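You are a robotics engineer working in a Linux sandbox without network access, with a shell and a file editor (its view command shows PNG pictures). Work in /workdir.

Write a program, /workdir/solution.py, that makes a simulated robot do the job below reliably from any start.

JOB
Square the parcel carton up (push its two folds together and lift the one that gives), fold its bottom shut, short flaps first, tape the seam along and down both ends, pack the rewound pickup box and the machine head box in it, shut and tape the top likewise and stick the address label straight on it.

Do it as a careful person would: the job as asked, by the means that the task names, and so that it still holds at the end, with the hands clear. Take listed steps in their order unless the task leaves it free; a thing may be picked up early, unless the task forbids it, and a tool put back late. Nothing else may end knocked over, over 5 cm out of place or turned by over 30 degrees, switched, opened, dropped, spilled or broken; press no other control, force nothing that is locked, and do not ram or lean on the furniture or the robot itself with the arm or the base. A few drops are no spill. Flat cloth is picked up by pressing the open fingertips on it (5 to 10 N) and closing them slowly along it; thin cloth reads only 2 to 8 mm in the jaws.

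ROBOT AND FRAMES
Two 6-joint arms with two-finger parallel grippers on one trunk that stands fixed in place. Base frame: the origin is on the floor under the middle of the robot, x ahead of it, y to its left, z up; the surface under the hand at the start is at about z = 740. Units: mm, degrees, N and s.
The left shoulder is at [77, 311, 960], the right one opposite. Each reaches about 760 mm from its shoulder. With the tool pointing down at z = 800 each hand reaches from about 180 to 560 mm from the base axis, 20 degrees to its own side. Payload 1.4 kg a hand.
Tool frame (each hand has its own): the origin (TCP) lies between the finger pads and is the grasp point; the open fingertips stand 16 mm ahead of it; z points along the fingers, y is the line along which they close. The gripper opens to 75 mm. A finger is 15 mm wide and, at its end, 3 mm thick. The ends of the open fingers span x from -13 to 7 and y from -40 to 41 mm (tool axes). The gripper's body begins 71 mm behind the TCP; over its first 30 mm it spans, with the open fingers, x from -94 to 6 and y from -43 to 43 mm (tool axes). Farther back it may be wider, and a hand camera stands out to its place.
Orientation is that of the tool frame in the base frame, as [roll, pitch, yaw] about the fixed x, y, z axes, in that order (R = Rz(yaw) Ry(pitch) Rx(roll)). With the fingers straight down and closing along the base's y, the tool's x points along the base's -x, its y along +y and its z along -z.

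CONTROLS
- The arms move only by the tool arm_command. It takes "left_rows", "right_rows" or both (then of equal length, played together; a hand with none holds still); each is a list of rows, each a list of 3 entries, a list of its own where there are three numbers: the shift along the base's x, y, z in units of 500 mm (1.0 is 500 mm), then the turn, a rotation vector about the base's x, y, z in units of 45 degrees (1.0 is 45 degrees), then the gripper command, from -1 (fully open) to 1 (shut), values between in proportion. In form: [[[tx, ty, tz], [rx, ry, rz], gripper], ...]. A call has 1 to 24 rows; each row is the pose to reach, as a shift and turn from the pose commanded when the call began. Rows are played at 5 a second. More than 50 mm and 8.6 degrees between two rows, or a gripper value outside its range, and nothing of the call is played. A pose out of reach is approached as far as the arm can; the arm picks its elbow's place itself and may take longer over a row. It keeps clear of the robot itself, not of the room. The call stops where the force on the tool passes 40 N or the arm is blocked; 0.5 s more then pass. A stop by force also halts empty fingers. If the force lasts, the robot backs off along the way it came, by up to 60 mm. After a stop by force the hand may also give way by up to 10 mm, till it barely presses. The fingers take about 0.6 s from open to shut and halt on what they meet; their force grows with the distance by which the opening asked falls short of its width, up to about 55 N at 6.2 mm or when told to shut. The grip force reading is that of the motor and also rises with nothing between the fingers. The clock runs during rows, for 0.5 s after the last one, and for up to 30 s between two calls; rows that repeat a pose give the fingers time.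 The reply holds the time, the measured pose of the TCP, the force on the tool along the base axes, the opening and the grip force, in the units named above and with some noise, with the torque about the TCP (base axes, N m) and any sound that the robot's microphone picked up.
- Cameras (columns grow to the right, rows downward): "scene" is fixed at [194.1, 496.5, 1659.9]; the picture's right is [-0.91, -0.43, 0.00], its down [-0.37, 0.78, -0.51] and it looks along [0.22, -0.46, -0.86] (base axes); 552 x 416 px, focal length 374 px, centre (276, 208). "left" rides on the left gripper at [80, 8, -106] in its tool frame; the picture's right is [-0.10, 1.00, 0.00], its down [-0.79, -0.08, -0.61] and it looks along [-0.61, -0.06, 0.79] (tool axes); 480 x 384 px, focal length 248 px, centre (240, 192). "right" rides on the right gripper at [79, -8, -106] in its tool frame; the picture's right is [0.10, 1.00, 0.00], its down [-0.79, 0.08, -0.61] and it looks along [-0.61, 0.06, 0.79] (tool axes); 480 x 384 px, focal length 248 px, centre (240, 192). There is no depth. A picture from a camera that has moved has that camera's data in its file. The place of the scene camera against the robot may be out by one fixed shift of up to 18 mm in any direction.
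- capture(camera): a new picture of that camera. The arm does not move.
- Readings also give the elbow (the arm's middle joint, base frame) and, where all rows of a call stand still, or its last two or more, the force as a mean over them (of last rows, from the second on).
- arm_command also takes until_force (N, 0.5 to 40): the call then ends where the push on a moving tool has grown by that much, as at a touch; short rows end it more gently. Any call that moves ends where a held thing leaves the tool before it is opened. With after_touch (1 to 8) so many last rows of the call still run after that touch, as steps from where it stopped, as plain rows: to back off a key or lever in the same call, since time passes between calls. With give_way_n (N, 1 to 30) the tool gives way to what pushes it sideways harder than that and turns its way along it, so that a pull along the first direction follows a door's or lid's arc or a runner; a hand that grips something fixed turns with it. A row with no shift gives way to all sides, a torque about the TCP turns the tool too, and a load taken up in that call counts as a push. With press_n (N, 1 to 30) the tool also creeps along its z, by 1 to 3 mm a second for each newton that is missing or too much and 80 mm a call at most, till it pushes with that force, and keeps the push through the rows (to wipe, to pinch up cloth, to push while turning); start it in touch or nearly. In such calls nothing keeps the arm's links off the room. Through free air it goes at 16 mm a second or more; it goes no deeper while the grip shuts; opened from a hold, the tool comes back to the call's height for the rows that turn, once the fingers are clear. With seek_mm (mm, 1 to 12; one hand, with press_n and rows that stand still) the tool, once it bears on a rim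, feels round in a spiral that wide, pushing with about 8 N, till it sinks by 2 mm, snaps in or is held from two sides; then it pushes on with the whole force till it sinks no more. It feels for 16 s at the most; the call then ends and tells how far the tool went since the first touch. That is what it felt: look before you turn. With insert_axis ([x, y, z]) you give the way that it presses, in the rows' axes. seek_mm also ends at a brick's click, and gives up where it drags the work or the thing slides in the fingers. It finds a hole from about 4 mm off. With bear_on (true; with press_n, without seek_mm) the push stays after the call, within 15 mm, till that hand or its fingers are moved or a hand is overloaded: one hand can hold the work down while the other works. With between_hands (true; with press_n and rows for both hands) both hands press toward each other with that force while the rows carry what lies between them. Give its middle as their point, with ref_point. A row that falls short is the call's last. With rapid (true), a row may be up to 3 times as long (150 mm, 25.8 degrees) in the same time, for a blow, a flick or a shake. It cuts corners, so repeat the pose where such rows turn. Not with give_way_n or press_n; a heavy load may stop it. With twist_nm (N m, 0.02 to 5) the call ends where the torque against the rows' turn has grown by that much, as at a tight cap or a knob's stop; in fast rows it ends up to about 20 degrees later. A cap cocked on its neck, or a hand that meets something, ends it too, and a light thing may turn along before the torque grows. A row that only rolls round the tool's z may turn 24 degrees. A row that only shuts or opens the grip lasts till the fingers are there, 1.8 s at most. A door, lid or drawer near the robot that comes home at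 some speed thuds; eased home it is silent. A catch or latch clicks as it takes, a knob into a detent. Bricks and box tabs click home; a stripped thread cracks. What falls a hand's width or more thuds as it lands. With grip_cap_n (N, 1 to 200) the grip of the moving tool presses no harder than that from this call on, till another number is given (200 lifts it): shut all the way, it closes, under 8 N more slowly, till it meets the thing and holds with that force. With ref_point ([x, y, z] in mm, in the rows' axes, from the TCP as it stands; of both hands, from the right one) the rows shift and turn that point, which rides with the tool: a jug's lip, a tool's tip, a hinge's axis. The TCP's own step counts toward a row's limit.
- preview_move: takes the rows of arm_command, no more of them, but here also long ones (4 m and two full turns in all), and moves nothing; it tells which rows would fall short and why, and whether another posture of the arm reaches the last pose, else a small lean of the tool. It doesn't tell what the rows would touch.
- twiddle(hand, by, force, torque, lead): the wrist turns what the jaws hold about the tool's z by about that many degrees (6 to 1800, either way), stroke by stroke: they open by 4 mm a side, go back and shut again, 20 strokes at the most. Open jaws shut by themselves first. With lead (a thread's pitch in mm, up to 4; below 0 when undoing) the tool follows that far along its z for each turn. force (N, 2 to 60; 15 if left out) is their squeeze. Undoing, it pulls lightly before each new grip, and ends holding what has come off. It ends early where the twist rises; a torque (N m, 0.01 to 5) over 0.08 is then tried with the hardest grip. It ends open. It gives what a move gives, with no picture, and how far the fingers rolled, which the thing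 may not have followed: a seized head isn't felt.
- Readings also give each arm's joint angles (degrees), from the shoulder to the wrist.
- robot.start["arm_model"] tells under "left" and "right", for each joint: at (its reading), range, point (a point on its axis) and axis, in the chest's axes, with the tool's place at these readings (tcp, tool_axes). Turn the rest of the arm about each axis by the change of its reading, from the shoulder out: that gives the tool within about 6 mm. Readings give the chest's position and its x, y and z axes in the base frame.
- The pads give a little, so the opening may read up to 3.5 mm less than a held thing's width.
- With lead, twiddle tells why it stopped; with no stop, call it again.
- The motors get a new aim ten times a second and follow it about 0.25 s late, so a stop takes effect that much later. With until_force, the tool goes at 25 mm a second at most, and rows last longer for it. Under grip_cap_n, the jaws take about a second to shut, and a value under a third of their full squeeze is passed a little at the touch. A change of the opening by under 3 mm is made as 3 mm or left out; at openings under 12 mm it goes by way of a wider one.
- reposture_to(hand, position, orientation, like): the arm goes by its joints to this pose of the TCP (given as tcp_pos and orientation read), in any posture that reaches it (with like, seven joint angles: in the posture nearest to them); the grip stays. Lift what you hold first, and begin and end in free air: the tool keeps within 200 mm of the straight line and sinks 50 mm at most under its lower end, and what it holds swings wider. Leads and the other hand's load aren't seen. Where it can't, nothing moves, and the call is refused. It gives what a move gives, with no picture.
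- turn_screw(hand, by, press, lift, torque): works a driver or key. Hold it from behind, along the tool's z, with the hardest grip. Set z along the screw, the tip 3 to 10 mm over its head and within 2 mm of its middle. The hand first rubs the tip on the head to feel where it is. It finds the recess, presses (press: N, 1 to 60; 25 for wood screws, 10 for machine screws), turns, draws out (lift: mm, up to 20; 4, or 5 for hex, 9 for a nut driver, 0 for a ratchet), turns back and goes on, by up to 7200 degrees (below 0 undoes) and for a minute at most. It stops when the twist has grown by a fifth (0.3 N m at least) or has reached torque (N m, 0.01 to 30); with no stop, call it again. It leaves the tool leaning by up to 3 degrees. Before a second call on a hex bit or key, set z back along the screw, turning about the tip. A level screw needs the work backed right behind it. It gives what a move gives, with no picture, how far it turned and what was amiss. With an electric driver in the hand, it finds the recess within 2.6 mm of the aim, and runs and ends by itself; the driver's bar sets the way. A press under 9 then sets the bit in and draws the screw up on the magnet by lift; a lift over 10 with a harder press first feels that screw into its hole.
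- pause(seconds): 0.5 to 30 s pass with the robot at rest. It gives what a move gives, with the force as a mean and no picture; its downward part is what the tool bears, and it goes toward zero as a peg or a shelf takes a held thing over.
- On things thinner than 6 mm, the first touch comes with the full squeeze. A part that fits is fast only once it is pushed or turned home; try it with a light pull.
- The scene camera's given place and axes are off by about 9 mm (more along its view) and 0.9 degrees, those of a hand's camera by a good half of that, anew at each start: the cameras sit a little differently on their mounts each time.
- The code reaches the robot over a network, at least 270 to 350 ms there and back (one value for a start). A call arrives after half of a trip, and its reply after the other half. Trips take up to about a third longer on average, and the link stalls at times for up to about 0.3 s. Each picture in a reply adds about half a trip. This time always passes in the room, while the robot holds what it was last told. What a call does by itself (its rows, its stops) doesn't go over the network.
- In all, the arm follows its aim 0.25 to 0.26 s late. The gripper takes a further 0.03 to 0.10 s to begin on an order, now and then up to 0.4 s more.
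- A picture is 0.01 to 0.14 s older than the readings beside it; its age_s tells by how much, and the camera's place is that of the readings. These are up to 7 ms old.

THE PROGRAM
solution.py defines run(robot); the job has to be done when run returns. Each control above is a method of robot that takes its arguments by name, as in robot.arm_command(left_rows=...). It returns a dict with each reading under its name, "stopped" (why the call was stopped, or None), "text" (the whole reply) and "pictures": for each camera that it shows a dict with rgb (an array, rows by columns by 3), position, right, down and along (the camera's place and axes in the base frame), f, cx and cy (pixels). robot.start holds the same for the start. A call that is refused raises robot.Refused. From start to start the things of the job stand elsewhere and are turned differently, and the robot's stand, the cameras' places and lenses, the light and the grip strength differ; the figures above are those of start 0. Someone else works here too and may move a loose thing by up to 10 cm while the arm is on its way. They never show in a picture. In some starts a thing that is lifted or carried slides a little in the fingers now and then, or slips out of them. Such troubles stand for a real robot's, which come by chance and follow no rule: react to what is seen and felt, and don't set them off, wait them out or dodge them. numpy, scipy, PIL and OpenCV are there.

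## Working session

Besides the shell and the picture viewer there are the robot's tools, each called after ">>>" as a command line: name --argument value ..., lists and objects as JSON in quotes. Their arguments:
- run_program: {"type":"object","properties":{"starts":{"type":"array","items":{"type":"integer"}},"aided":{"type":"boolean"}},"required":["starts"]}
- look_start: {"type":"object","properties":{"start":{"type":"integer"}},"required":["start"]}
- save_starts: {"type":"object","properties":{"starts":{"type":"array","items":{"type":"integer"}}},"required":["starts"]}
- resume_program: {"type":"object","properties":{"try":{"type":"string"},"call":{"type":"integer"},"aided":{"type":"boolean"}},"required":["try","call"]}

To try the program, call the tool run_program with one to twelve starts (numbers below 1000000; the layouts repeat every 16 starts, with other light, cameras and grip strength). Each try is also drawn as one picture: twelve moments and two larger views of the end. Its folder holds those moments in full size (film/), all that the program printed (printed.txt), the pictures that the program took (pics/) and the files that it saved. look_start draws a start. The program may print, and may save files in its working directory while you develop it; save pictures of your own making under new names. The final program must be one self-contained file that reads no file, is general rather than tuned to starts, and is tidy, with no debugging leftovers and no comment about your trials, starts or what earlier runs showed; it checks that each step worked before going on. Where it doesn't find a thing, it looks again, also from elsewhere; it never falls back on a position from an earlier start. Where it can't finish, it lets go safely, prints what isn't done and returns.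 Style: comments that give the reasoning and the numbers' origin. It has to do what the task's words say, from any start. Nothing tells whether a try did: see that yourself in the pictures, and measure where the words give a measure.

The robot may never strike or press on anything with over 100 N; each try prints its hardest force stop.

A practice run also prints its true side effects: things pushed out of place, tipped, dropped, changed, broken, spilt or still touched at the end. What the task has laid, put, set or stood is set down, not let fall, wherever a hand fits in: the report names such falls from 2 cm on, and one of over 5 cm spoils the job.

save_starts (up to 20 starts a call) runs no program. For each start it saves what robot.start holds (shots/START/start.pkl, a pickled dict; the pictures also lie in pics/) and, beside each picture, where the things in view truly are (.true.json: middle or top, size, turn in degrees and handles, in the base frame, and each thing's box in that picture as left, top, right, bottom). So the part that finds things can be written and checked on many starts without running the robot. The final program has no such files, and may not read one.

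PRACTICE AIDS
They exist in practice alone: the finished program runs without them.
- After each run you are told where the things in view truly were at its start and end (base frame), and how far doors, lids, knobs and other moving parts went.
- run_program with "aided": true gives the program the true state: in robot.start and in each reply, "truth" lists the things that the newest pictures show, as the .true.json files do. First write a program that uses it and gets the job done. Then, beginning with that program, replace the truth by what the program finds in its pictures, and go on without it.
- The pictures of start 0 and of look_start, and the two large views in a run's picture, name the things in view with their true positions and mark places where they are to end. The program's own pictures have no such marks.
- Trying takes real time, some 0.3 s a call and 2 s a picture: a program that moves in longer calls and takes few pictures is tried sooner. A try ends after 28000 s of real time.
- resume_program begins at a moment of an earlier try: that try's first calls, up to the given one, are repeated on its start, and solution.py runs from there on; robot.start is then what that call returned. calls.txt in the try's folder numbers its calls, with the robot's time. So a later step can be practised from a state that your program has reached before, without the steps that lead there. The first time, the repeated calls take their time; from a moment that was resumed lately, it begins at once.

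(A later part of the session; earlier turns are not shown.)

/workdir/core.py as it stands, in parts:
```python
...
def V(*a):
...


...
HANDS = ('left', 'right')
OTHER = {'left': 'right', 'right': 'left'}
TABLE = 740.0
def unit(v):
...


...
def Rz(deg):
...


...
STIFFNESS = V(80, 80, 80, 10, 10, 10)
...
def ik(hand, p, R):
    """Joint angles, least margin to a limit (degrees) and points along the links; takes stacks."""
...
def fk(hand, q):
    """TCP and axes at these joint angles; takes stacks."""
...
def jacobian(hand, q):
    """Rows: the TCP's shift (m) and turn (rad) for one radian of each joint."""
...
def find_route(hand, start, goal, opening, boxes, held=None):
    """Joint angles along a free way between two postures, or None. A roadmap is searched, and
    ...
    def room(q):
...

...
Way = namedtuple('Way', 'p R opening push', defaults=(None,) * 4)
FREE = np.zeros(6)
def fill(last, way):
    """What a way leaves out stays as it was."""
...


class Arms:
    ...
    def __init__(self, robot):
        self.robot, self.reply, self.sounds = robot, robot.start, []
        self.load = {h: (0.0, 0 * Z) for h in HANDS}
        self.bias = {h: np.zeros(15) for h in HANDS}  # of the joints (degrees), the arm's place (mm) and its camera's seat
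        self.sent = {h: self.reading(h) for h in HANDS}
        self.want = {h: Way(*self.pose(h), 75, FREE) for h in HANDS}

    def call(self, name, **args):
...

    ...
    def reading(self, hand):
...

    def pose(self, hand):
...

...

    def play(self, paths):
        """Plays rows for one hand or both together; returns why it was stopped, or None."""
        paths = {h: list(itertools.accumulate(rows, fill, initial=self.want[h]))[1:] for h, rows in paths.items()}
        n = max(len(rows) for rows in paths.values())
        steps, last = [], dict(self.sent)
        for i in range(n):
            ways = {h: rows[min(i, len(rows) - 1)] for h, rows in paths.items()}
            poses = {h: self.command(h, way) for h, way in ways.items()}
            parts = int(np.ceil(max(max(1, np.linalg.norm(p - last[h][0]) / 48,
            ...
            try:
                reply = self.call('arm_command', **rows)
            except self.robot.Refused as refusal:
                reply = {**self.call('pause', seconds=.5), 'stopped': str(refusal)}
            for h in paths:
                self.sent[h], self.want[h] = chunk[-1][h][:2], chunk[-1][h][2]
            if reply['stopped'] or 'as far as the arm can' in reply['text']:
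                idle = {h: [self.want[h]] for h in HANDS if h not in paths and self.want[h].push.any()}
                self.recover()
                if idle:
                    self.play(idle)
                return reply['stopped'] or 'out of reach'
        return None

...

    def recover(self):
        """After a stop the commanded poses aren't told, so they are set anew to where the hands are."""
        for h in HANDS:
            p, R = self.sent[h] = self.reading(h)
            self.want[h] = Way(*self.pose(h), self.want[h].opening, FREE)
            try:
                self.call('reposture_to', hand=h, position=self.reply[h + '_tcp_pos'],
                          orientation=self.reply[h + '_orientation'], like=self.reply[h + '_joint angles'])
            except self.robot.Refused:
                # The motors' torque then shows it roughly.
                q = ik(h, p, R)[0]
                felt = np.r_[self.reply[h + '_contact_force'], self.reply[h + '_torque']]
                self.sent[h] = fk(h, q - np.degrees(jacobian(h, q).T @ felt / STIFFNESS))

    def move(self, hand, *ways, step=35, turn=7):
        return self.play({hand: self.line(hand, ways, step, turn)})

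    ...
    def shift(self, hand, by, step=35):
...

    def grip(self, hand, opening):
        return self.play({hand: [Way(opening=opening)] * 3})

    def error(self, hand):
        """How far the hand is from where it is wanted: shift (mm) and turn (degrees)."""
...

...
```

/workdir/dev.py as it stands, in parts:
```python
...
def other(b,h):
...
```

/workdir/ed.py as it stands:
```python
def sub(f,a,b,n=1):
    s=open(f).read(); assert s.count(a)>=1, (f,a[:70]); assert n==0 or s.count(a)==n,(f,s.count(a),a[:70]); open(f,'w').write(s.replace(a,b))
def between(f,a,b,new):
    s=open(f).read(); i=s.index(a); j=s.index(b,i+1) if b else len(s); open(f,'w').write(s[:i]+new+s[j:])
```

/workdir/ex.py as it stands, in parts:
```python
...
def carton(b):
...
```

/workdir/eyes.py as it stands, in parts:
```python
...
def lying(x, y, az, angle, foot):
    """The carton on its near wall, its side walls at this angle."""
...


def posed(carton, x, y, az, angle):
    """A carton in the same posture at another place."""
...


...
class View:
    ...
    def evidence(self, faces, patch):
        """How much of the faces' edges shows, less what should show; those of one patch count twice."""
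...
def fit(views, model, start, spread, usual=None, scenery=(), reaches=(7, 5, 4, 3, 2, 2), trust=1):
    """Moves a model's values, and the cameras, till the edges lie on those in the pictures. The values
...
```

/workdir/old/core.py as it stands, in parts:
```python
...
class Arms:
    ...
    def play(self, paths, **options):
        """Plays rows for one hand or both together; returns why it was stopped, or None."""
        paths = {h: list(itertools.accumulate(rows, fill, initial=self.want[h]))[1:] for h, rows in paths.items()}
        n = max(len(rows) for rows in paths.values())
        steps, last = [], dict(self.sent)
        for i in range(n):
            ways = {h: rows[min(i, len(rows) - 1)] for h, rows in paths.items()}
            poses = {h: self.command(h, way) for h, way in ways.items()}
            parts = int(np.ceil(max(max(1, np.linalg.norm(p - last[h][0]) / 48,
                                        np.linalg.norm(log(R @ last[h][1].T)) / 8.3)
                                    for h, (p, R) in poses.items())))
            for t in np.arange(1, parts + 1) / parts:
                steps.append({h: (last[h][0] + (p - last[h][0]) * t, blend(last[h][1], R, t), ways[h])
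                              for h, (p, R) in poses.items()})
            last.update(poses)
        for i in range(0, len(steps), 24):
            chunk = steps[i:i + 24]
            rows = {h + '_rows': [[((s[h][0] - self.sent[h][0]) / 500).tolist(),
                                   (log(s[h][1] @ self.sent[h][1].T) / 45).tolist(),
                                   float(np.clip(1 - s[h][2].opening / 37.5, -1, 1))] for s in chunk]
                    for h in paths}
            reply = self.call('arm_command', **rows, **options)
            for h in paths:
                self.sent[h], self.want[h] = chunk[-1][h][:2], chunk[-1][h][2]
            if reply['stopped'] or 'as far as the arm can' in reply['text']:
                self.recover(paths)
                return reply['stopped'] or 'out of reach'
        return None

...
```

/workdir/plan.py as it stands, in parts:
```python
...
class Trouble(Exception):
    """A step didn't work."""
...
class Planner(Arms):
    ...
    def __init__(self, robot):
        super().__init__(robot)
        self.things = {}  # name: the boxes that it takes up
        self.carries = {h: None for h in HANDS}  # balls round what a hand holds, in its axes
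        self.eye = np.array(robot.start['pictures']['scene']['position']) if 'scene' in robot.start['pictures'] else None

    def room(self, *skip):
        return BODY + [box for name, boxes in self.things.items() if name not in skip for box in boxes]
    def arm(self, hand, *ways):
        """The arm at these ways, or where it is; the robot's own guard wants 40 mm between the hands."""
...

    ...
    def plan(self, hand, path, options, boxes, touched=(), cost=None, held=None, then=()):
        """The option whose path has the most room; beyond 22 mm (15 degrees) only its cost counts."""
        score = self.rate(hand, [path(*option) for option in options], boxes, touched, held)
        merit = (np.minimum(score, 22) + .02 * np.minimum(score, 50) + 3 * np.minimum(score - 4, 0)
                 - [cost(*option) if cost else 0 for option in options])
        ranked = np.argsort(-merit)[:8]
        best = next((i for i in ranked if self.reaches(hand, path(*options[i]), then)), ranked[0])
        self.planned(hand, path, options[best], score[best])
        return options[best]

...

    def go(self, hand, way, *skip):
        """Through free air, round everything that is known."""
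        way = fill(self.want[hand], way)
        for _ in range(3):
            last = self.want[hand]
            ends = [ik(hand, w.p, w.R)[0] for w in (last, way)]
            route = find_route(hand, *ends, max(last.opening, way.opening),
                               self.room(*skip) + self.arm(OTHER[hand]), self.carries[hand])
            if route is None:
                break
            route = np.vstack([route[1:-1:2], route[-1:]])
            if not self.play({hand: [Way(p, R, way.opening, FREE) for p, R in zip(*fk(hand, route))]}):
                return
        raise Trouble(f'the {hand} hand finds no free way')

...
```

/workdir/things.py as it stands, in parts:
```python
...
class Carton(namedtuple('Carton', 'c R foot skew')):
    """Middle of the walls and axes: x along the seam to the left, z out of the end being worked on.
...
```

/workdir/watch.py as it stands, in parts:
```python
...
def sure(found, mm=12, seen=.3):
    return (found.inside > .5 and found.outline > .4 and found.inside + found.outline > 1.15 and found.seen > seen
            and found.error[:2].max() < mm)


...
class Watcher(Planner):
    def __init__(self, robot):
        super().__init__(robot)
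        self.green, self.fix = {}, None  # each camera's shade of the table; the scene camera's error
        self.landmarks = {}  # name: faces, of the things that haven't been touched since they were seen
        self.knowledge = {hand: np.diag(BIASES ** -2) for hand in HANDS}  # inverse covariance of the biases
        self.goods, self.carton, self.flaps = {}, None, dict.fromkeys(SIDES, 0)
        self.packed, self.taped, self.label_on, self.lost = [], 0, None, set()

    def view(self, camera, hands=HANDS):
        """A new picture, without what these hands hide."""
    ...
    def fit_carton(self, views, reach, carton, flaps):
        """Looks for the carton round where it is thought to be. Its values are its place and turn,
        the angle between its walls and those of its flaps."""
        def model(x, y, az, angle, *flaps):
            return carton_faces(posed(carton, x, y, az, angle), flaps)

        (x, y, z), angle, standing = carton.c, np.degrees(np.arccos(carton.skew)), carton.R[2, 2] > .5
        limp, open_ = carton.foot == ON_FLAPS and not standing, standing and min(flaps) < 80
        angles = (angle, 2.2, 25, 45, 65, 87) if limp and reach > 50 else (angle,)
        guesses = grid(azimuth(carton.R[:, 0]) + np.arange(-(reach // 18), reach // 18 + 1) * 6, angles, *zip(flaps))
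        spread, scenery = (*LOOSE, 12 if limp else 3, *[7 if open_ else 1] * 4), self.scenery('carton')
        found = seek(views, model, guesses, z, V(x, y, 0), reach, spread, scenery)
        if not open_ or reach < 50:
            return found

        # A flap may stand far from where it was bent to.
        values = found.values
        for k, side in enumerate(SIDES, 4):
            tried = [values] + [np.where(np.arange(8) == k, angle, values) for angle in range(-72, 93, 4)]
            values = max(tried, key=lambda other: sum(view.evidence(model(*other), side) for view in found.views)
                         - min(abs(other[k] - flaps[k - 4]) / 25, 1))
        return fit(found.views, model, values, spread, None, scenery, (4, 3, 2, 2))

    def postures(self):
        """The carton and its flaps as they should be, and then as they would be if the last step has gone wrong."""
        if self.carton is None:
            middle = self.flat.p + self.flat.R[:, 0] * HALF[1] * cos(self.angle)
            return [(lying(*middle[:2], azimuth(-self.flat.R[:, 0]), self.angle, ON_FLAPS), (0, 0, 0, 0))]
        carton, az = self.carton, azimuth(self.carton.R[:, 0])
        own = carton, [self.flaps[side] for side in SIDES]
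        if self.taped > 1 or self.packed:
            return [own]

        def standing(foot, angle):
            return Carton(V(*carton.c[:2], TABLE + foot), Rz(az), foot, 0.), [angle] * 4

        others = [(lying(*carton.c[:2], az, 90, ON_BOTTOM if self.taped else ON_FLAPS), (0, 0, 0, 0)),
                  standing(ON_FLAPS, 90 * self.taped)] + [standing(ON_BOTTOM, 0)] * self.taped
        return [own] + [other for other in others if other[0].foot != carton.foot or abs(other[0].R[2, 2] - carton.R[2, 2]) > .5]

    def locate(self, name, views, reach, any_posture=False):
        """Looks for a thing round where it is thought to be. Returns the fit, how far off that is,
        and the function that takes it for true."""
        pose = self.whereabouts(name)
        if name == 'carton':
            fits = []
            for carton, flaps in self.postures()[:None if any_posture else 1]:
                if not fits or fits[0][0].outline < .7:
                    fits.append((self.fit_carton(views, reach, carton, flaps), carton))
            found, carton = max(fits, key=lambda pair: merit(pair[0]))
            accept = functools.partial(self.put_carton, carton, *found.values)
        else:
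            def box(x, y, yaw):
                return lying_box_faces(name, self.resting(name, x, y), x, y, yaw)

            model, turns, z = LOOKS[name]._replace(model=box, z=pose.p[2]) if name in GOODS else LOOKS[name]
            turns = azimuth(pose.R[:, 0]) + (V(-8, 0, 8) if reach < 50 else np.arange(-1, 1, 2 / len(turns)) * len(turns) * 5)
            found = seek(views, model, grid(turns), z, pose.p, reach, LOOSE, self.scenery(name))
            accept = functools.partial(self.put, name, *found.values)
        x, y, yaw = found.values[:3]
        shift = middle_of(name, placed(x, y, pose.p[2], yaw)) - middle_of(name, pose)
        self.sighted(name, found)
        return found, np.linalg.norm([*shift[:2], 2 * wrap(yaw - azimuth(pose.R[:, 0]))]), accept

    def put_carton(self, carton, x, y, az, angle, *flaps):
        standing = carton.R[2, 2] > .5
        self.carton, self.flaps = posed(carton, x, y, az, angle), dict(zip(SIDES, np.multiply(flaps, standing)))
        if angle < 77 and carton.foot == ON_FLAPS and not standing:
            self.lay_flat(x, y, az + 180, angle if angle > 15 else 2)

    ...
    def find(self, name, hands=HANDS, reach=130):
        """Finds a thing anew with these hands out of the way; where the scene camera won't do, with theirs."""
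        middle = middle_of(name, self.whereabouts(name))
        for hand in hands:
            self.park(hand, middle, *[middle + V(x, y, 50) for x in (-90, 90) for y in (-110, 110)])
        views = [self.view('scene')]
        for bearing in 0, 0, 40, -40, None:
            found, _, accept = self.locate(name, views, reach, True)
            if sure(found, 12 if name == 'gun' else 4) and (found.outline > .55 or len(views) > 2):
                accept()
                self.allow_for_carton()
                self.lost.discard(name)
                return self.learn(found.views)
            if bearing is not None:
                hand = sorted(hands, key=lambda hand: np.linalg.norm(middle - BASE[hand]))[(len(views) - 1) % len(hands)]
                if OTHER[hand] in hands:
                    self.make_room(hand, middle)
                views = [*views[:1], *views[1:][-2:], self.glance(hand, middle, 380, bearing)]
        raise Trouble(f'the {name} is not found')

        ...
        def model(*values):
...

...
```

```bash
cd /workdir; python - <<'E'
from ed import *
# ---- core
sub('core.py',"""        self.sent = {h: self.reading(h) for h in HANDS}
""","""        self.sent, self.adrift = {h: self.reading(h) for h in HANDS}, set()  # commanded poses; those known only roughly
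""")
sub('core.py',"self.recover()\n","self.recover(paths)\n")
between('core.py',"    def recover(self):","    def move(self, hand",'''    def recover(self, moving):
        """After a stop the commanded poses aren't told, so they are set anew to where the hands are."""
        for h in HANDS:
            self.want[h] = Way(*self.pose(h), self.want[h].opening, FREE)
            if not self.set_command(h, *self.reading(h)) and h in moving:
                # The motors' torque then shows it roughly.
                q = ik(h, *self.reading(h))[0]
                felt = np.r_[self.reply[h + '_contact_force'], self.reply[h + '_torque']]
                self.sent[h] = fk(h, q - np.degrees(jacobian(h, q).T @ felt / STIFFNESS))

    def set_command(self, hand, p, R):
        """Commands a pose outright. Near the other arm or the body the robot refuses that."""
        try:
            self.call('reposture_to', hand=hand, position=p.tolist(), like=self.reply[hand + '_joint angles'],
                      orientation=Rotation.from_matrix(R).as_euler('xyz', degrees=True).tolist())
        except self.robot.Refused:
            self.adrift.add(hand)
            return False
        self.sent[hand] = p, R
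        self.adrift.discard(hand)
        return True

''')
sub('core.py',"""    def grip(self, hand, opening):""",'''    def settle(self, hand):
        """Friction can stop a stretched arm 20 mm short, so it is sent on by what it lacks."""
        goal = self.want[hand].p
        for _ in range(3):
            lack = goal - self.pose(hand)[0]
            if np.linalg.norm(lack) > 7:
                self.shift(hand, unit(lack) * min(np.linalg.norm(lack), 10))

    def grip(self, hand, opening):''')
# ---- plan
sub('plan.py',"""        self.eye = np.array(robot.start['pictures']['scene']['position']) if 'scene' in robot.start['pictures'] else None
""","""        self.eye = np.array(robot.start['pictures']['scene']['position']) if 'scene' in robot.start['pictures'] else None
        self.setbacks = 0  # troubles since a step last went well
""")
sub('plan.py',"""        ranked = np.argsort(-merit)[:8]
""","""        if self.setbacks > 1:  # what has failed twice is tried a little differently
            merit += np.random.default_rng(self.setbacks).normal(0, 1.5, len(options))
        ranked = np.argsort(-merit)[:8]
""")
between('plan.py',"    def go(self, hand, way, *skip):","    def play(self, paths):",'''    def route(self, hand, way, boxes):
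        ways = self.want[hand], fill(self.want[hand], way)
        return find_route(hand, *[ik(hand, w.p, w.R)[0] for w in ways], max(w.opening for w in ways), boxes, self.carries[hand])

    def go(self, hand, way):
        """Through free air, round everything that is known."""
        way = fill(self.want[hand], way)
        for _ in range(3):
            route = self.route(hand, way, self.room() + self.arm(OTHER[hand]))
            if route is None:
                break
            route = np.vstack([route[1:-1:2], route[-1:]])
            if not self.play({hand: [Way(p, R, way.opening, FREE) for p, R in zip(*fk(hand, route))]}):
                if hand in self.adrift:
                    self.set_command(hand, *self.sent[hand])
                return
        raise Trouble(f'the {hand} hand finds no free way')

''')
# ---- watch
sub('watch.py',"""            and found.error[:2].max() < mm)""","""            and found.error[:2].max() < mm and found.error[2] < 6)""")
sub('watch.py',"""        self.packed, self.taped, self.label_on, self.lost = [], 0, None, set()
""","""        self.packed, self.taped, self.label_on, self.lost = [], 0, None, set()
        self.creased, self.upright = set(), ON_FLAPS  # short flaps that were felt to fold; how the carton stands if it does
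""")
between('watch.py',"        # A flap may stand far from where it was bent to.","    def postures(self):",'''        # A flap may stand far from where it was bent to. Seen edgewise it fits nearly anywhere, so that has to show clearly.
        values = found.values
        for k, side in enumerate(SIDES, 4):
            tried = [values] + [np.where(np.arange(8) == k, angle, values) for angle in range(60 if side in self.creased else -72, 93, 4)]
            values = max(tried, key=lambda other: sum(view.evidence(model(*other), side) for view in found.views)
                         - min(abs(other[k] - flaps[k - 4]) / 6, 4))
        return fit(found.views, model, values, spread, None, scenery, (4, 3, 2, 2))

''')
between('watch.py',"        if self.taped > 1 or self.packed:\n            return [own]","    def locate(self",'''        if self.taped > 1 or self.packed:
            return [own]
        if carton.R[2, 2] > .5:
            return [own, (lying(*carton.c[:2], az, 90, ON_BOTTOM if self.taped else ON_FLAPS), (0, 0, 0, 0))]
        standing = Carton(V(*carton.c[:2], TABLE + self.upright), Rz(az), self.upright, 0.)
        return [own, (standing, [90 * (self.taped and self.upright == ON_FLAPS)] * 4)]

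''')
sub('watch.py',"""        self.carton, self.flaps = posed(carton, x, y, az, angle), dict(zip(SIDES, np.multiply(flaps, standing)))
""","""        self.carton, self.flaps = posed(carton, x, y, az, angle), dict(zip(SIDES, np.multiply(flaps, standing)))
        self.flaps.update({side: max(self.flaps[side], 60) for side in self.creased if standing})
""")
sub('watch.py',"""            if sure(found, 12 if name == 'gun' else 4) and (found.outline > .55 or len(views) > 2):
""","""            # A flap that seems to have moved is looked at from a second side.
            odd = len(views) < 2 and name == 'carton' and abs(found.values[4:] - self.postures()[0][1])[2:].max() > 10
            if sure(found, 12 if name == 'gun' else 4) and (found.outline > .55 or len(views) > 2) and not odd:
""")
E
grep -n "self.go(.*'carton')" job.py watch.py | head; grep -n "def go" -A1 old/plan19a.py | head -3
```

```text
61:    def go(self, hand, way, *skip):
62-        """Through free air, round everything that is known."""
```

```bash
cd /workdir; wc -l core.py things.py eyes.py plan.py watch.py job.py aided.py dry.py; cat job.py | head -420
```

```text
   459 core.py
    96 things.py
   405 eyes.py
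   113 plan.py
   429 watch.py
  1226 job.py
    82 aided.py
    51 dry.py
  2861 total
from watch import *


# ---------------------------------------------------------------- grips and ways

def handle_grip(lean, along, turn):
    """The hand in the gun's frame, its jaws across the handle."""
    return Pose(V(along, 34.5, 0), exp(-Y * lean) @ DOWN @ Rz(turn))


CARRYING, TAPING = [handle_grip(lean, -212, 0) for lean in (10, 20, 30)], handle_grip(22, -195, 180)


def box_grip(lean, roll, along, turn, aslant=0):
    """The hand in the frame of a box's top, its jaws across the box."""
    return Pose(heading(turn) * along - Z * 5, exp(X * aslant) @ tool(turn, lean, roll))


# Grips with which the hand, seen from above, is short enough for the carton.
PACKING_GRIPS = [(*grip, turn) for grip in [(16, 180, 0), (30, 0, 15), (38, 0, 22), (45, 0, 28)] for turn in (0, 180)]


def taping(carton, along, up, tilt):
    """The gun with its roller on the seam's line, its handle rising by tilt toward where it goes."""
    t = carton.R[:, 0]
    return Pose(carton.top(along, 0, up), frame(cross(Z, t), -t * cos(tilt) - Z * sin(tilt)))


def at_tip(point, R, force=0 * Z, opening=0, tip=TIP):
    """The way that brings this point of the tool to a place, where it exerts a force."""
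    return Way(point - R @ tip, R, opening, wrench(force, R @ tip))


def backed(way, by, opening=None):
    """The same way, drawn back along the fingers."""
    return Way(way.p - way.R[:, 2] * by, way.R, way.opening if opening is None else opening, FREE)


def raised(way, by, opening=None):
    return Way(way.p + Z * by, way.R, way.opening if opening is None else opening, FREE)


def fold_rise(flat, angle):
    """How far the right fold has swung when the walls stand at this angle; flat, they stand at 2 degrees."""
    return (flat.R[:, 0] * (cos(angle) - 1) + Z * max(sin(angle) - sin(2), 0)) * 150


def fold_way(flat, hand, option, fold, angle, newtons=0, down=0):
    """A fingertip at a fold of the lying carton. The left hand is shut, and leans away from the
    rising wall; the right one has the fold between its fingers."""
    (tilt, skew, _), side = option, 1 if hand == 'left' else -1
    if hand == 'left':
        tilt, opening = np.interp(angle, (45, 90), (tilt, 44)), 0
    else:
        fold, opening = fold + fold_rise(flat, angle), np.interp(angle, (12, 60), (18, 32))
    inward = flat.R[:, 0] * side
    R = tool(azimuth(inward), tilt, -90 * side) @ exp(Y * skew)
    return at_tip(fold, R, inward * newtons - Z * down, opening, V(0, -opening / 2 * np.sign(R[2, 1]), 16))


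def fold_path(flat, hand, angle, *option):
    """The left fingertip is set down 22 mm off its fold, and the right one brings the carton to it."""
    stations = [(-135, angle), (-135, 70), (-135, 100)] if hand == 'left' else [(288, angle), (222, angle), (241, 45), (241, 90), (241, 135)]
    return [fold_way(flat, hand, option, flat.p + flat.R @ V(x, option[2], 5), angle) for x, angle in stations]


def fold_cost(hand, tilt, skew, off):
    return abs(tilt - (24 if hand == 'left' else 32)) / 2 + abs(skew) / 1.5 + abs(off) / 15


def pushed(flat, point, by, tip):
    """Where a push leaves the flat carton. Off its middle the inner fingertip alone bears, and turns it;
    the friction is taken to act 115 mm from the middle."""
    middle, R = flat.p + flat.R[:, 0] * 75, flat.R
    for _ in range(4):
        r, u = R @ tip, by / 4
        v = (115 ** 2 * u + r * (r @ u)) / (115 ** 2 + r @ r)
        middle, R = middle + v, Rz(np.degrees(cross(r, v)[2]) / 115 ** 2) @ R
    return Pose(middle - R[:, 0] * 75, R)


class Job(Watcher):
    def __init__(self, robot):
        super().__init__(robot)
        self.held, self.hold = dict.fromkeys(HANDS), None  # what each hand carries; the hand's pose on it
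        self.holding = False  # the left hand keeps the long flaps shut
        self.gun_home, self.checked, self.relaid = None, 0, 0
        self.pinched, self.fetched, self.done = set(), set(), []
        self.above = 10  # the right fingertip has to meet the flat carton's upper layer, which is 3.5 mm thick

    # ------------------------------------------------------------ squaring up

    def best_pushes(self, *skip):
        """The pushes, two at the most, that bring the flat carton to where its folds are easiest to get at."""
        boxes, origin = self.room('carton', 'board', *skip) + grown(BODY, 12), Pose(0 * Z, np.eye(3))
        options = grid((16, 24, 32), (-14, 0, 14), (-30, 0))
        paths = {hand: [fold_path(origin, hand, 2, *option) for option in options] for hand in HANDS}
        costs = {hand: np.array([fold_cost(hand, *option) / 2 for option in options]) for hand in HANDS}
        outline = np.array(grid(np.linspace(-113, 263, 9), np.linspace(-ON_FLAPS, ON_FLAPS, 7), (5,)))

        def gap(flat):
            return clearance(flat.p + outline @ flat.R.T, 0, self.room('carton', *skip), 0)

        def ease(flat):
            merits = []
            for hand in HANDS:
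                placed = [[Way(*within(flat, way), way.opening) for way in path] for path in paths[hand]]
                merits.append((np.minimum(self.rate(hand, placed, boxes, self.things['board']), 16) - costs[hand]).max())
            # It must stay on the table, and far enough out to be taken by its near flap later.
            cramped = max(self.edge + 110 - (flat.p + flat.R[:, 0] * 75)[0], 0) / 2 + max(410 - flat.p[0], 0) / 5
            return min(merits) + sum(merits) / 5 - cramped - max(min(gap(self.flat), 25) - gap(flat), 0)

        def pushes(flat):
            for way, half, length in (-Y, ON_FLAPS, 130), (Y, ON_FLAPS, 130), (X, 188, 60):
                for off in -length, 0, length:
                    edge = -way * half + np.cross(Z, way) * off
                    point, tip = flat.p + flat.R @ (X * 75 + edge), (edge - np.cross(Z, way) * np.sign(off) * 37) * (off != 0)
                    if self.push_plan(point, flat.R @ way * 70, rated=True) > 5:
                        yield from ((point, flat.R @ way * by, tip) for by in (40, 75, 110))

        def tried(before, flat):
            after = [(before + [push], pushed(flat, *push)) for push in pushes(flat)]
            return [(ease(flat) - sum(2.5 + np.linalg.norm(push[1]) / 60 for push in plan), plan, flat) for plan, flat in after]

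        plans = [(ease(self.flat), [], self.flat)]
        if plans[0][0] < 15:
            firsts = sorted(tried([], self.flat), key=lambda plan: -plan[0])
            plans += firsts + [plan for _, *first in firsts[:5] for plan in tried(*first)]
        return max(plans, key=lambda plan: plan[0])

    def push_plan(self, edge, by, rated=False):
        """Ways that set both open fingertips behind an edge and push it along."""
        out, low = -unit(by), edge[2] < TABLE + 10

        def pushing(tilt, roll):
            return [at_tip(edge + out * gap + Z * up, tool(azimuth(out), tilt, roll), -Z * newtons * low, 75)
                    for gap, up, newtons in [(28, 40, 0), (28, 4, 0), (26, 0, 2), (by @ out, 0, 1), (20 + by @ out, 40, 0)]]

        # The fin must not be what meets the edge.
        options = grid(range(0, 41, 8), (0,)) + grid(range(0 if low else -32, 41, 8)[:6 if low else 1], (180,))
        around = self.room('carton', 'board'), self.things['board']
        if rated:
            return self.rate('right', [pushing(*option)[1:4:2] for option in options], *around).max()
        return pushing(*self.plan('right', pushing, options, *around, lambda tilt, roll: abs(tilt - 8) / 8))

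    def push(self, edge, by):
        ways, before = self.push_plan(edge, by), self.whereabouts('carton').p
        self.go('right', ways[0])
        self.confirm('carton', 'right')
        self.move('right', *[way._replace(p=way.p + self.whereabouts('carton').p - before) for way in ways], step=12)

    def square_up(self):
        for _ in range(3 * (self.angle < 12)):
            plan = self.best_pushes()[1]
            if not plan:
                break
            self.push(*plan[0][:2])
            self.flat = pushed(self.flat, *plan[0])
            self.things['carton'] = tube(self.flat, self.angle)
            self.find('carton')
        self.push_open()
        self.find('carton')

    def push_open(self):
        """Pushes the folds together and lifts the right one, which gives."""
        option = {}
        for hand in HANDS:
            def pushing(*option):
                return fold_path(self.flat, hand, self.angle, *option)

            option[hand] = self.plan(hand, pushing, grid(range(12, 41, 4), range(-18, 19, 6), (-30, -15, 0, 15)),
                                     self.room('carton', 'board') + grown(BODY, 12), self.things['board'],
                                     functools.partial(fold_cost, hand))
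            self.go(hand, raised(pushing(*option[hand])[0], 45))
        self.confirm('carton', *HANDS)
        if self.carton:
            return
        right, first = self.flat.R[:, 0], self.angle
        inward = {'left': right, 'right': -right}
        fold = {h: fold_path(self.flat, h, first, *option[h])[0].p - fold_way(self.flat, h, option[h], 0 * Z, first).p for h in HANDS}

        def both(*stages, step=8):
            """Stages: the walls' angle, the push, and how hard the right hand bears down."""
            self.move_both(*[[fold_way(self.flat, h, option[h], fold[h], angle, newtons, down if h == 'right' else 4)
                              for angle, newtons, down in stages] for h in HANDS], step=step)

        def tips():
            ends = {h: self.pose(h)[0] + self.pose(h)[1] @ V(0, -self.want[h].opening / 2 * np.sign(self.want[h].R[2, 1]), 16)
                    for h in HANDS}
            return {'left': ends['left'], 'right': ends['right'] - fold_rise(self.flat, first)}

        def width():
            return np.linalg.norm(tips()['right'] - tips()['left'])

        def level():
            fold['right'][2] += .7 * (height - tips()['right'][2])

        # The left fingertip stands on the table, against the lower layer. The right one has to meet the
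        # upper layer, 9 to 12 mm up: only so has the push a lever, of 5 mm, on the creases.
        flat = first < 12
        both((first, 0, 0))
        for h in HANDS:
            fold[h][2] = TABLE - 2
        both((first, 0, 4 * flat))
        self.note(f'closing {tips()["left"][2]:.0f} {tips()["right"][2]:.0f}')
        fold = tips()
        height = fold['right'][2] = fold['right'][2] + flat * (self.above - 3 * sin(option['right'][0]))
        both((first, 0, 0), (first, 0, 0))
        # A push made before both tips touch would swing the right one up over the card.
        for step in 14, 12, 10, 8, 8, 8, 8, 8, 8:
            before = width()
            level()
            fold['right'] += inward['right'] * step
            both((first, 0, 0), step=4)
            if before - width() < step / 2 and width() < 395:
                break
        self.note(f'closing {width():.0f} {tips()["right"][2] - height:.1f}')
        self.stretch = .1
        for newtons in (4, 8, 13, 17, 20) if flat else (3,):
            if newtons < 10:
                level()
            for h, tip in tips().items():
                fold[h] += inward[h] * ((tip - fold[h]) @ inward[h] + 2 * (newtons < 15))
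            both((first, newtons, 0), (first, newtons, 0))
            self.note(f'closing {newtons} {width():.0f} {tips()["right"][2] - height:.1f}')
            # The arms give by about a millimetre for each newton.
            if flat and (width() < 338 - newtons or tips()['right'][2] > height + 6.5):
                self.above -= 1.2
                raise Trouble('a fingertip has slipped over its fold')
        if flat:
            before = width()
            for angles in (3, 6, 10), (14, 18), (22, 26):
                both(*[(angle, newtons, -1) for angle in angles])
                self.note(f'closing lift {before - width():.0f}')
                if before - width() > 7:
                    break
            else:
                self.above += 1.4
                raise Trouble('the carton has not opened')
        both(*[(angle, newtons, 0) for angle, newtons in [(34, 9), (44, 5), (58, 4), (72, 3), (84, 3)] if angle > first])
        self.note('opened')

        # The creases spring back by 47 degrees, so the walls are bent on to their stop at 135. The left hand
        # has to make way for that; the right one bears down, so that the table holds the carton.
        both((92, 3, 4), (102, 2.5, 10))
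        self.note('upright')
        self.move('left', Way(push=FREE))
        away = self.want['left'].p + unit((BASE['left'] - self.want['left'].p) * V(1, 1, 0)) * 70 - right * 40 + Z * 130
        self.move('left', backed(self.want['left'], 25), Way(away), step=25)
        self.move('right', *[fold_way(self.flat, 'right', option['right'], fold['right'], *stage)
                             for stage in [(110, 1.5, 10), (120, 1, 9), (128, 1, 8), (137, 1, 10), (137, 1, 10)]], step=7)
        self.note('overbent')
        last = [fold_way(self.flat, 'right', option['right'], fold['right'], angle) for angle in (125, 105, 85)]
        self.move('right', *[raised(way, up) for way, up in zip(last, (5, 12, 25))], raised(last[-1], 60), step=12)
        self.flat, self.angle = Pose(self.flat.p - right * 10, self.flat.R), 87
        self.things['carton'] = grown(tube(self.flat, self.angle), 15)

    # ------------------------------------------------------------ turning the carton

    def stand_up(self):
        """Lifts the lying carton by its upper flap and stands it on the work spot, that flap's end up."""
        shape, forward = self.carton[2:], heading(self.seam - 90)
        # With its flaps open below, it hangs less steeply than it is held, and lands beyond the aim.
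        goal = self.spot - forward * (HALF[1] + CARD / 2 + self.carton.foot - ON_BOTTOM)

        def standing_up(along, skew, sign, raised_by, bent, tilts=(0, 25, 50, 70, 90)):
            edge, az = self.carton.at(0, HALF[1] + CARD / 2, -self.carton.foot), azimuth(self.carton.R[:, 0])
            ways = []
            for tilt in tilts:
                k = np.clip((tilt - 8) / 56, 0, 1)
                lift = np.interp(tilt, (0, 20, 64, 74), (0, 15, 15, 0))
                carton = tipped(edge + (goal - edge) * k + Z * lift, az + (self.seam - az) * k, tilt, *shape)
                ways.append(carton.pinch('far', np.interp(tilt, (0, 70), (-raised_by, bent)), along, skew, sign))
            return ways

        def stand(*option):
            ways = standing_up(*option)
            level = Way(self.carton.pinch('far', -5, *option[:3]).p, ways[0].R, 75, FREE)
            return [backed(level, 55), level, *ways, ways[-1]._replace(p=ways[-1].p + forward * 15 + Z * 25)]

        def cost(along, skew, sign, raised_by, bent):
            return abs(along) / 8 + abs(skew) / 15 + raised_by / 5 + bent / 3

        options = grid((-25, 0, 25), range(-45, 46, 15), (1, -1), (20, 32, 44), (0, 8, 16))
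        touched = [[self.carton.flap_box('far', 0)]] * 2 + [[]] * 6
        for _ in range(2):
            easy = [stand(*option) for option in options if option[3] < 40]
            away = self.carton.at(0, -HALF[1] + 12, HALF[2] + FLAP), -self.carton.R[:, 2] * 45
            if (self.rate('right', easy, self.room('carton'), touched).max() > 9 or self.carton.c[0] > 430
                    or self.push_plan(*away, rated=True) < 3):
                break
            self.push(*away)
            self.carton = self.carton._replace(c=self.carton.c - self.carton.R[:, 2] * 45)
            self.find('carton')
            touched = [[self.carton.flap_box('far', 0)]] * 2 + [[]] * 6
        option = self.plan('right', stand, options, self.room('carton'), touched, cost)
        self.go('right', stand(*option)[0])
        self.confirm('carton', 'right')
        if not self.carton:
            return
        before, level, first = stand(*option)[:3]
        self.move('right', before, level, first._replace(opening=75), step=12)
        self.pinch('right')
        self.note('pinched')
        self.load['right'] = 2.0, V(0, 0, 0)
        self.move('right', *standing_up(*option, tilts=range(5, 71, 5)), step=15)
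        self.note('hanging')
        self.load['right'] = 0.0, V(0, 0, 0)
        self.move('right', *standing_up(*option, tilts=(74, 78, 82)), step=8)
        # Where the hanging edge has landed isn't known: go on forward and down till the hand sinks no more.
        lowest = standing_up(*option)[-1].p[2]
        for _ in range(14):
            height, way = self.pose('right')[0][2], self.want['right']
            p = way.p + forward * 13
            p[2] = max(p[2] - 12, height - 15)
            self.move('right', Way(p), step=6)
            self.note('landing')
            if height - self.pose('right')[0][2] < 3 and height < lowest + 28:
                break
        self.move('right', Way(self.pose('right')[0] - forward * 10))
        # Folding the short flaps will turn it back by some degrees.
        goal = self.on_spot()._replace(R=Rz(self.seam + 3)).pinch('far', option[4], *option[:3])
        self.drag(goal._replace(p=goal.p - forward * 15))
        self.pinched = {'far'}
        self.find('carton')

    def pinch(self, hand):
        """Shuts the jaws on a flap; the pads give, so its 3.5 mm read as about 2."""
        self.grip(hand, 0)
        if not .9 < self.opening(hand) < 9:
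            raise Trouble(f'the {hand} hand has missed the flap')

    def on_spot(self):
        return self.carton._replace(c=self.spot + Z * self.carton.foot, R=Rz(self.seam))

    def drag(self, goal):
        """Slides the carton by the pinched flap, lifted a little so that it can't tip, and lets go."""
        here = self.want['right']
        goal = Way(V(*goal.p[:2], here.p[2]), goal.R, 0, FREE)
        lift = wrench(Z * 1.5 + unit(goal.p - here.p) * .7)
        self.move('right', *[raised(way, 6)._replace(push=lift) for way in (here, goal)], goal, goal, step=10, turn=3)
        self.note('dragged')
        self.grip('right', 50)
        self.move('right', raised(self.want['right'], 25), backed(raised(self.want['right'], 25), 25), step=20)
        self.carton = self.on_spot()
        self.things['carton'] = [self.carton.block()]

    def off_spot(self, mm, degrees):
        """Whether the carton stands too far off for the arms. Two drags in a row will do."""
        turn = azimuth(self.carton.R[:, 0]) - azimuth(BASE['left'] - self.carton.c) - 1
        return ((np.linalg.norm(self.carton.c - self.on_spot().c) > mm or abs(turn) > degrees)
                and self.done[-2:] != ['bring_to_spot'] * 2)

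    def bring_to_spot(self):
        def dragging(side, skew, sign):
            ways = [carton.pinch(side, self.flaps[side], 0, skew, sign) for carton in (self.carton, self.on_spot())]
            return [raised(ways[0], 45, 60), *ways, raised(ways[1], 45, 60)]

        option = self.plan('right', dragging, grid(('near', 'far'), range(-45, 46, 15), (1, -1)), self.room('carton'),
                           cost=lambda side, skew, sign: abs(skew) / 15 + max(self.flaps[side] - 15, 0))
        self.go('right', dragging(*option)[0])
        self.confirm('carton', 'right')
        self.move('right', *[way._replace(opening=60) for way in dragging(*option)[:2]], step=15)
        self.pinch('right')
        self.pinched.add(option[0])
        self.drag(dragging(*option)[2])
        self.find('carton')

    def swing(self, az):
        """Turns the carton to the right on the table: pushed at its left end, it pivots on the right one."""
        def swinging(skew, tilt, roll):
            pivot, contact = self.carton.top(-105, 0), self.carton.top(92, HALF[1] + CARD / 2 + 3, -22)
            return [at_tip(pivot + Rz(angle) @ (contact - pivot), tool(az - 80 + skew, tilt, roll))
                    for angle in np.linspace(7, az - azimuth(self.carton.R[:, 0]), 5)]

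        option = self.plan('right', swinging, grid((-30, 0, 30), (20, 30, 40), (-90, 0, 90)), self.room('carton'),
                           [[self.carton.block(CARD)]] + [[]] * 4, lambda skew, tilt, roll: abs(skew) / 10 + abs(tilt - 30) / 5)
        self.go('right', raised(swinging(*option)[0], 40))
        self.confirm('carton', 'right')
        ways, carton = swinging(*option), self.carton
        self.move('right', raised(ways[0], 40), *ways, step=9)
        self.move('right', backed(ways[-2], 10), raised(ways[-2], 50), step=20)
        self.carton = carton._replace(c=carton.at(-105, 0, 0) + heading(az) * 105, R=Rz(az))
        self.things['carton'] = grown([self.carton.block(CARD)], 10)
        self.find('carton')

    def roll_over(self):
        """Lays the carton on its far wall. It hangs from two pads on its end walls, near the upper
        near edge, and turns between them by its own weight. Only the pads grip on card, not the
        fingers' backs, so each hand is open and bears with the inner edge of its lower fingertip."""
        pivot, last_az = V(0, HALF[1] + CARD / 2 - 22, ON_BOTTOM - 1 - 36), 102
        edge, arm = self.spot - heading(last_az - 90) * 70, pivot + V(0, HALF[1] + CARD / 2, ON_FLAPS)

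        def course():
            start, az, high = self.carton.at(*pivot), azimuth(self.carton.R[:, 0]), TABLE + np.linalg.norm(arm) + 18
            landing = [edge + Rz(last_az) @ exp(X * angle) @ arm for angle in (52, 62, 72, 81, 90)]
            return [(start, az), (start + Z * 25, az), (V(*start[:2], high) + heading(az - 90) * 30, az),
                    (V(*landing[0][:2], high), last_az), *[(p, last_az) for p in landing[1:]]]

        def pad(hand, option, station, gap=0, newtons=0, lift=0):
            (swing, roll), (p, az) = option, station
            out = heading(az) * (1 if hand == 'left' else -1)
            R = exp(heading(az) * swing) @ tool(azimuth(-out), 48, roll)
            return at_tip(p + out * (HALF[0] + CARD / 2 + gap), R, Z * lift - out * newtons, 75,
                          V(0, 37.5 * np.sign(R[:, 1] @ out), 16))

        grips, stations = {}, course()
        for hand in HANDS:
            def rolling(*option):
                return [pad(hand, option, stations[0], 25), *[pad(hand, option, s) for s in stations[::2]],
                        pad(hand, option, stations[-1], 25)]

            grips[hand] = self.plan(hand, rolling, grid(range(-50, 21, 10), (90, -90)), self.room('carton'),
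                                    cost=lambda swing, roll: abs(swing + 15) / 10)
            self.go(hand, pad(hand, grips[hand], stations[0], 25))
        self.confirm('carton', *HANDS)
        stations = course()

        def both(*stages, step=10):
            self.move_both(*[[pad(h, grips[h], *stage) for stage in stages] for h in HANDS], step=step, turn=3)
```

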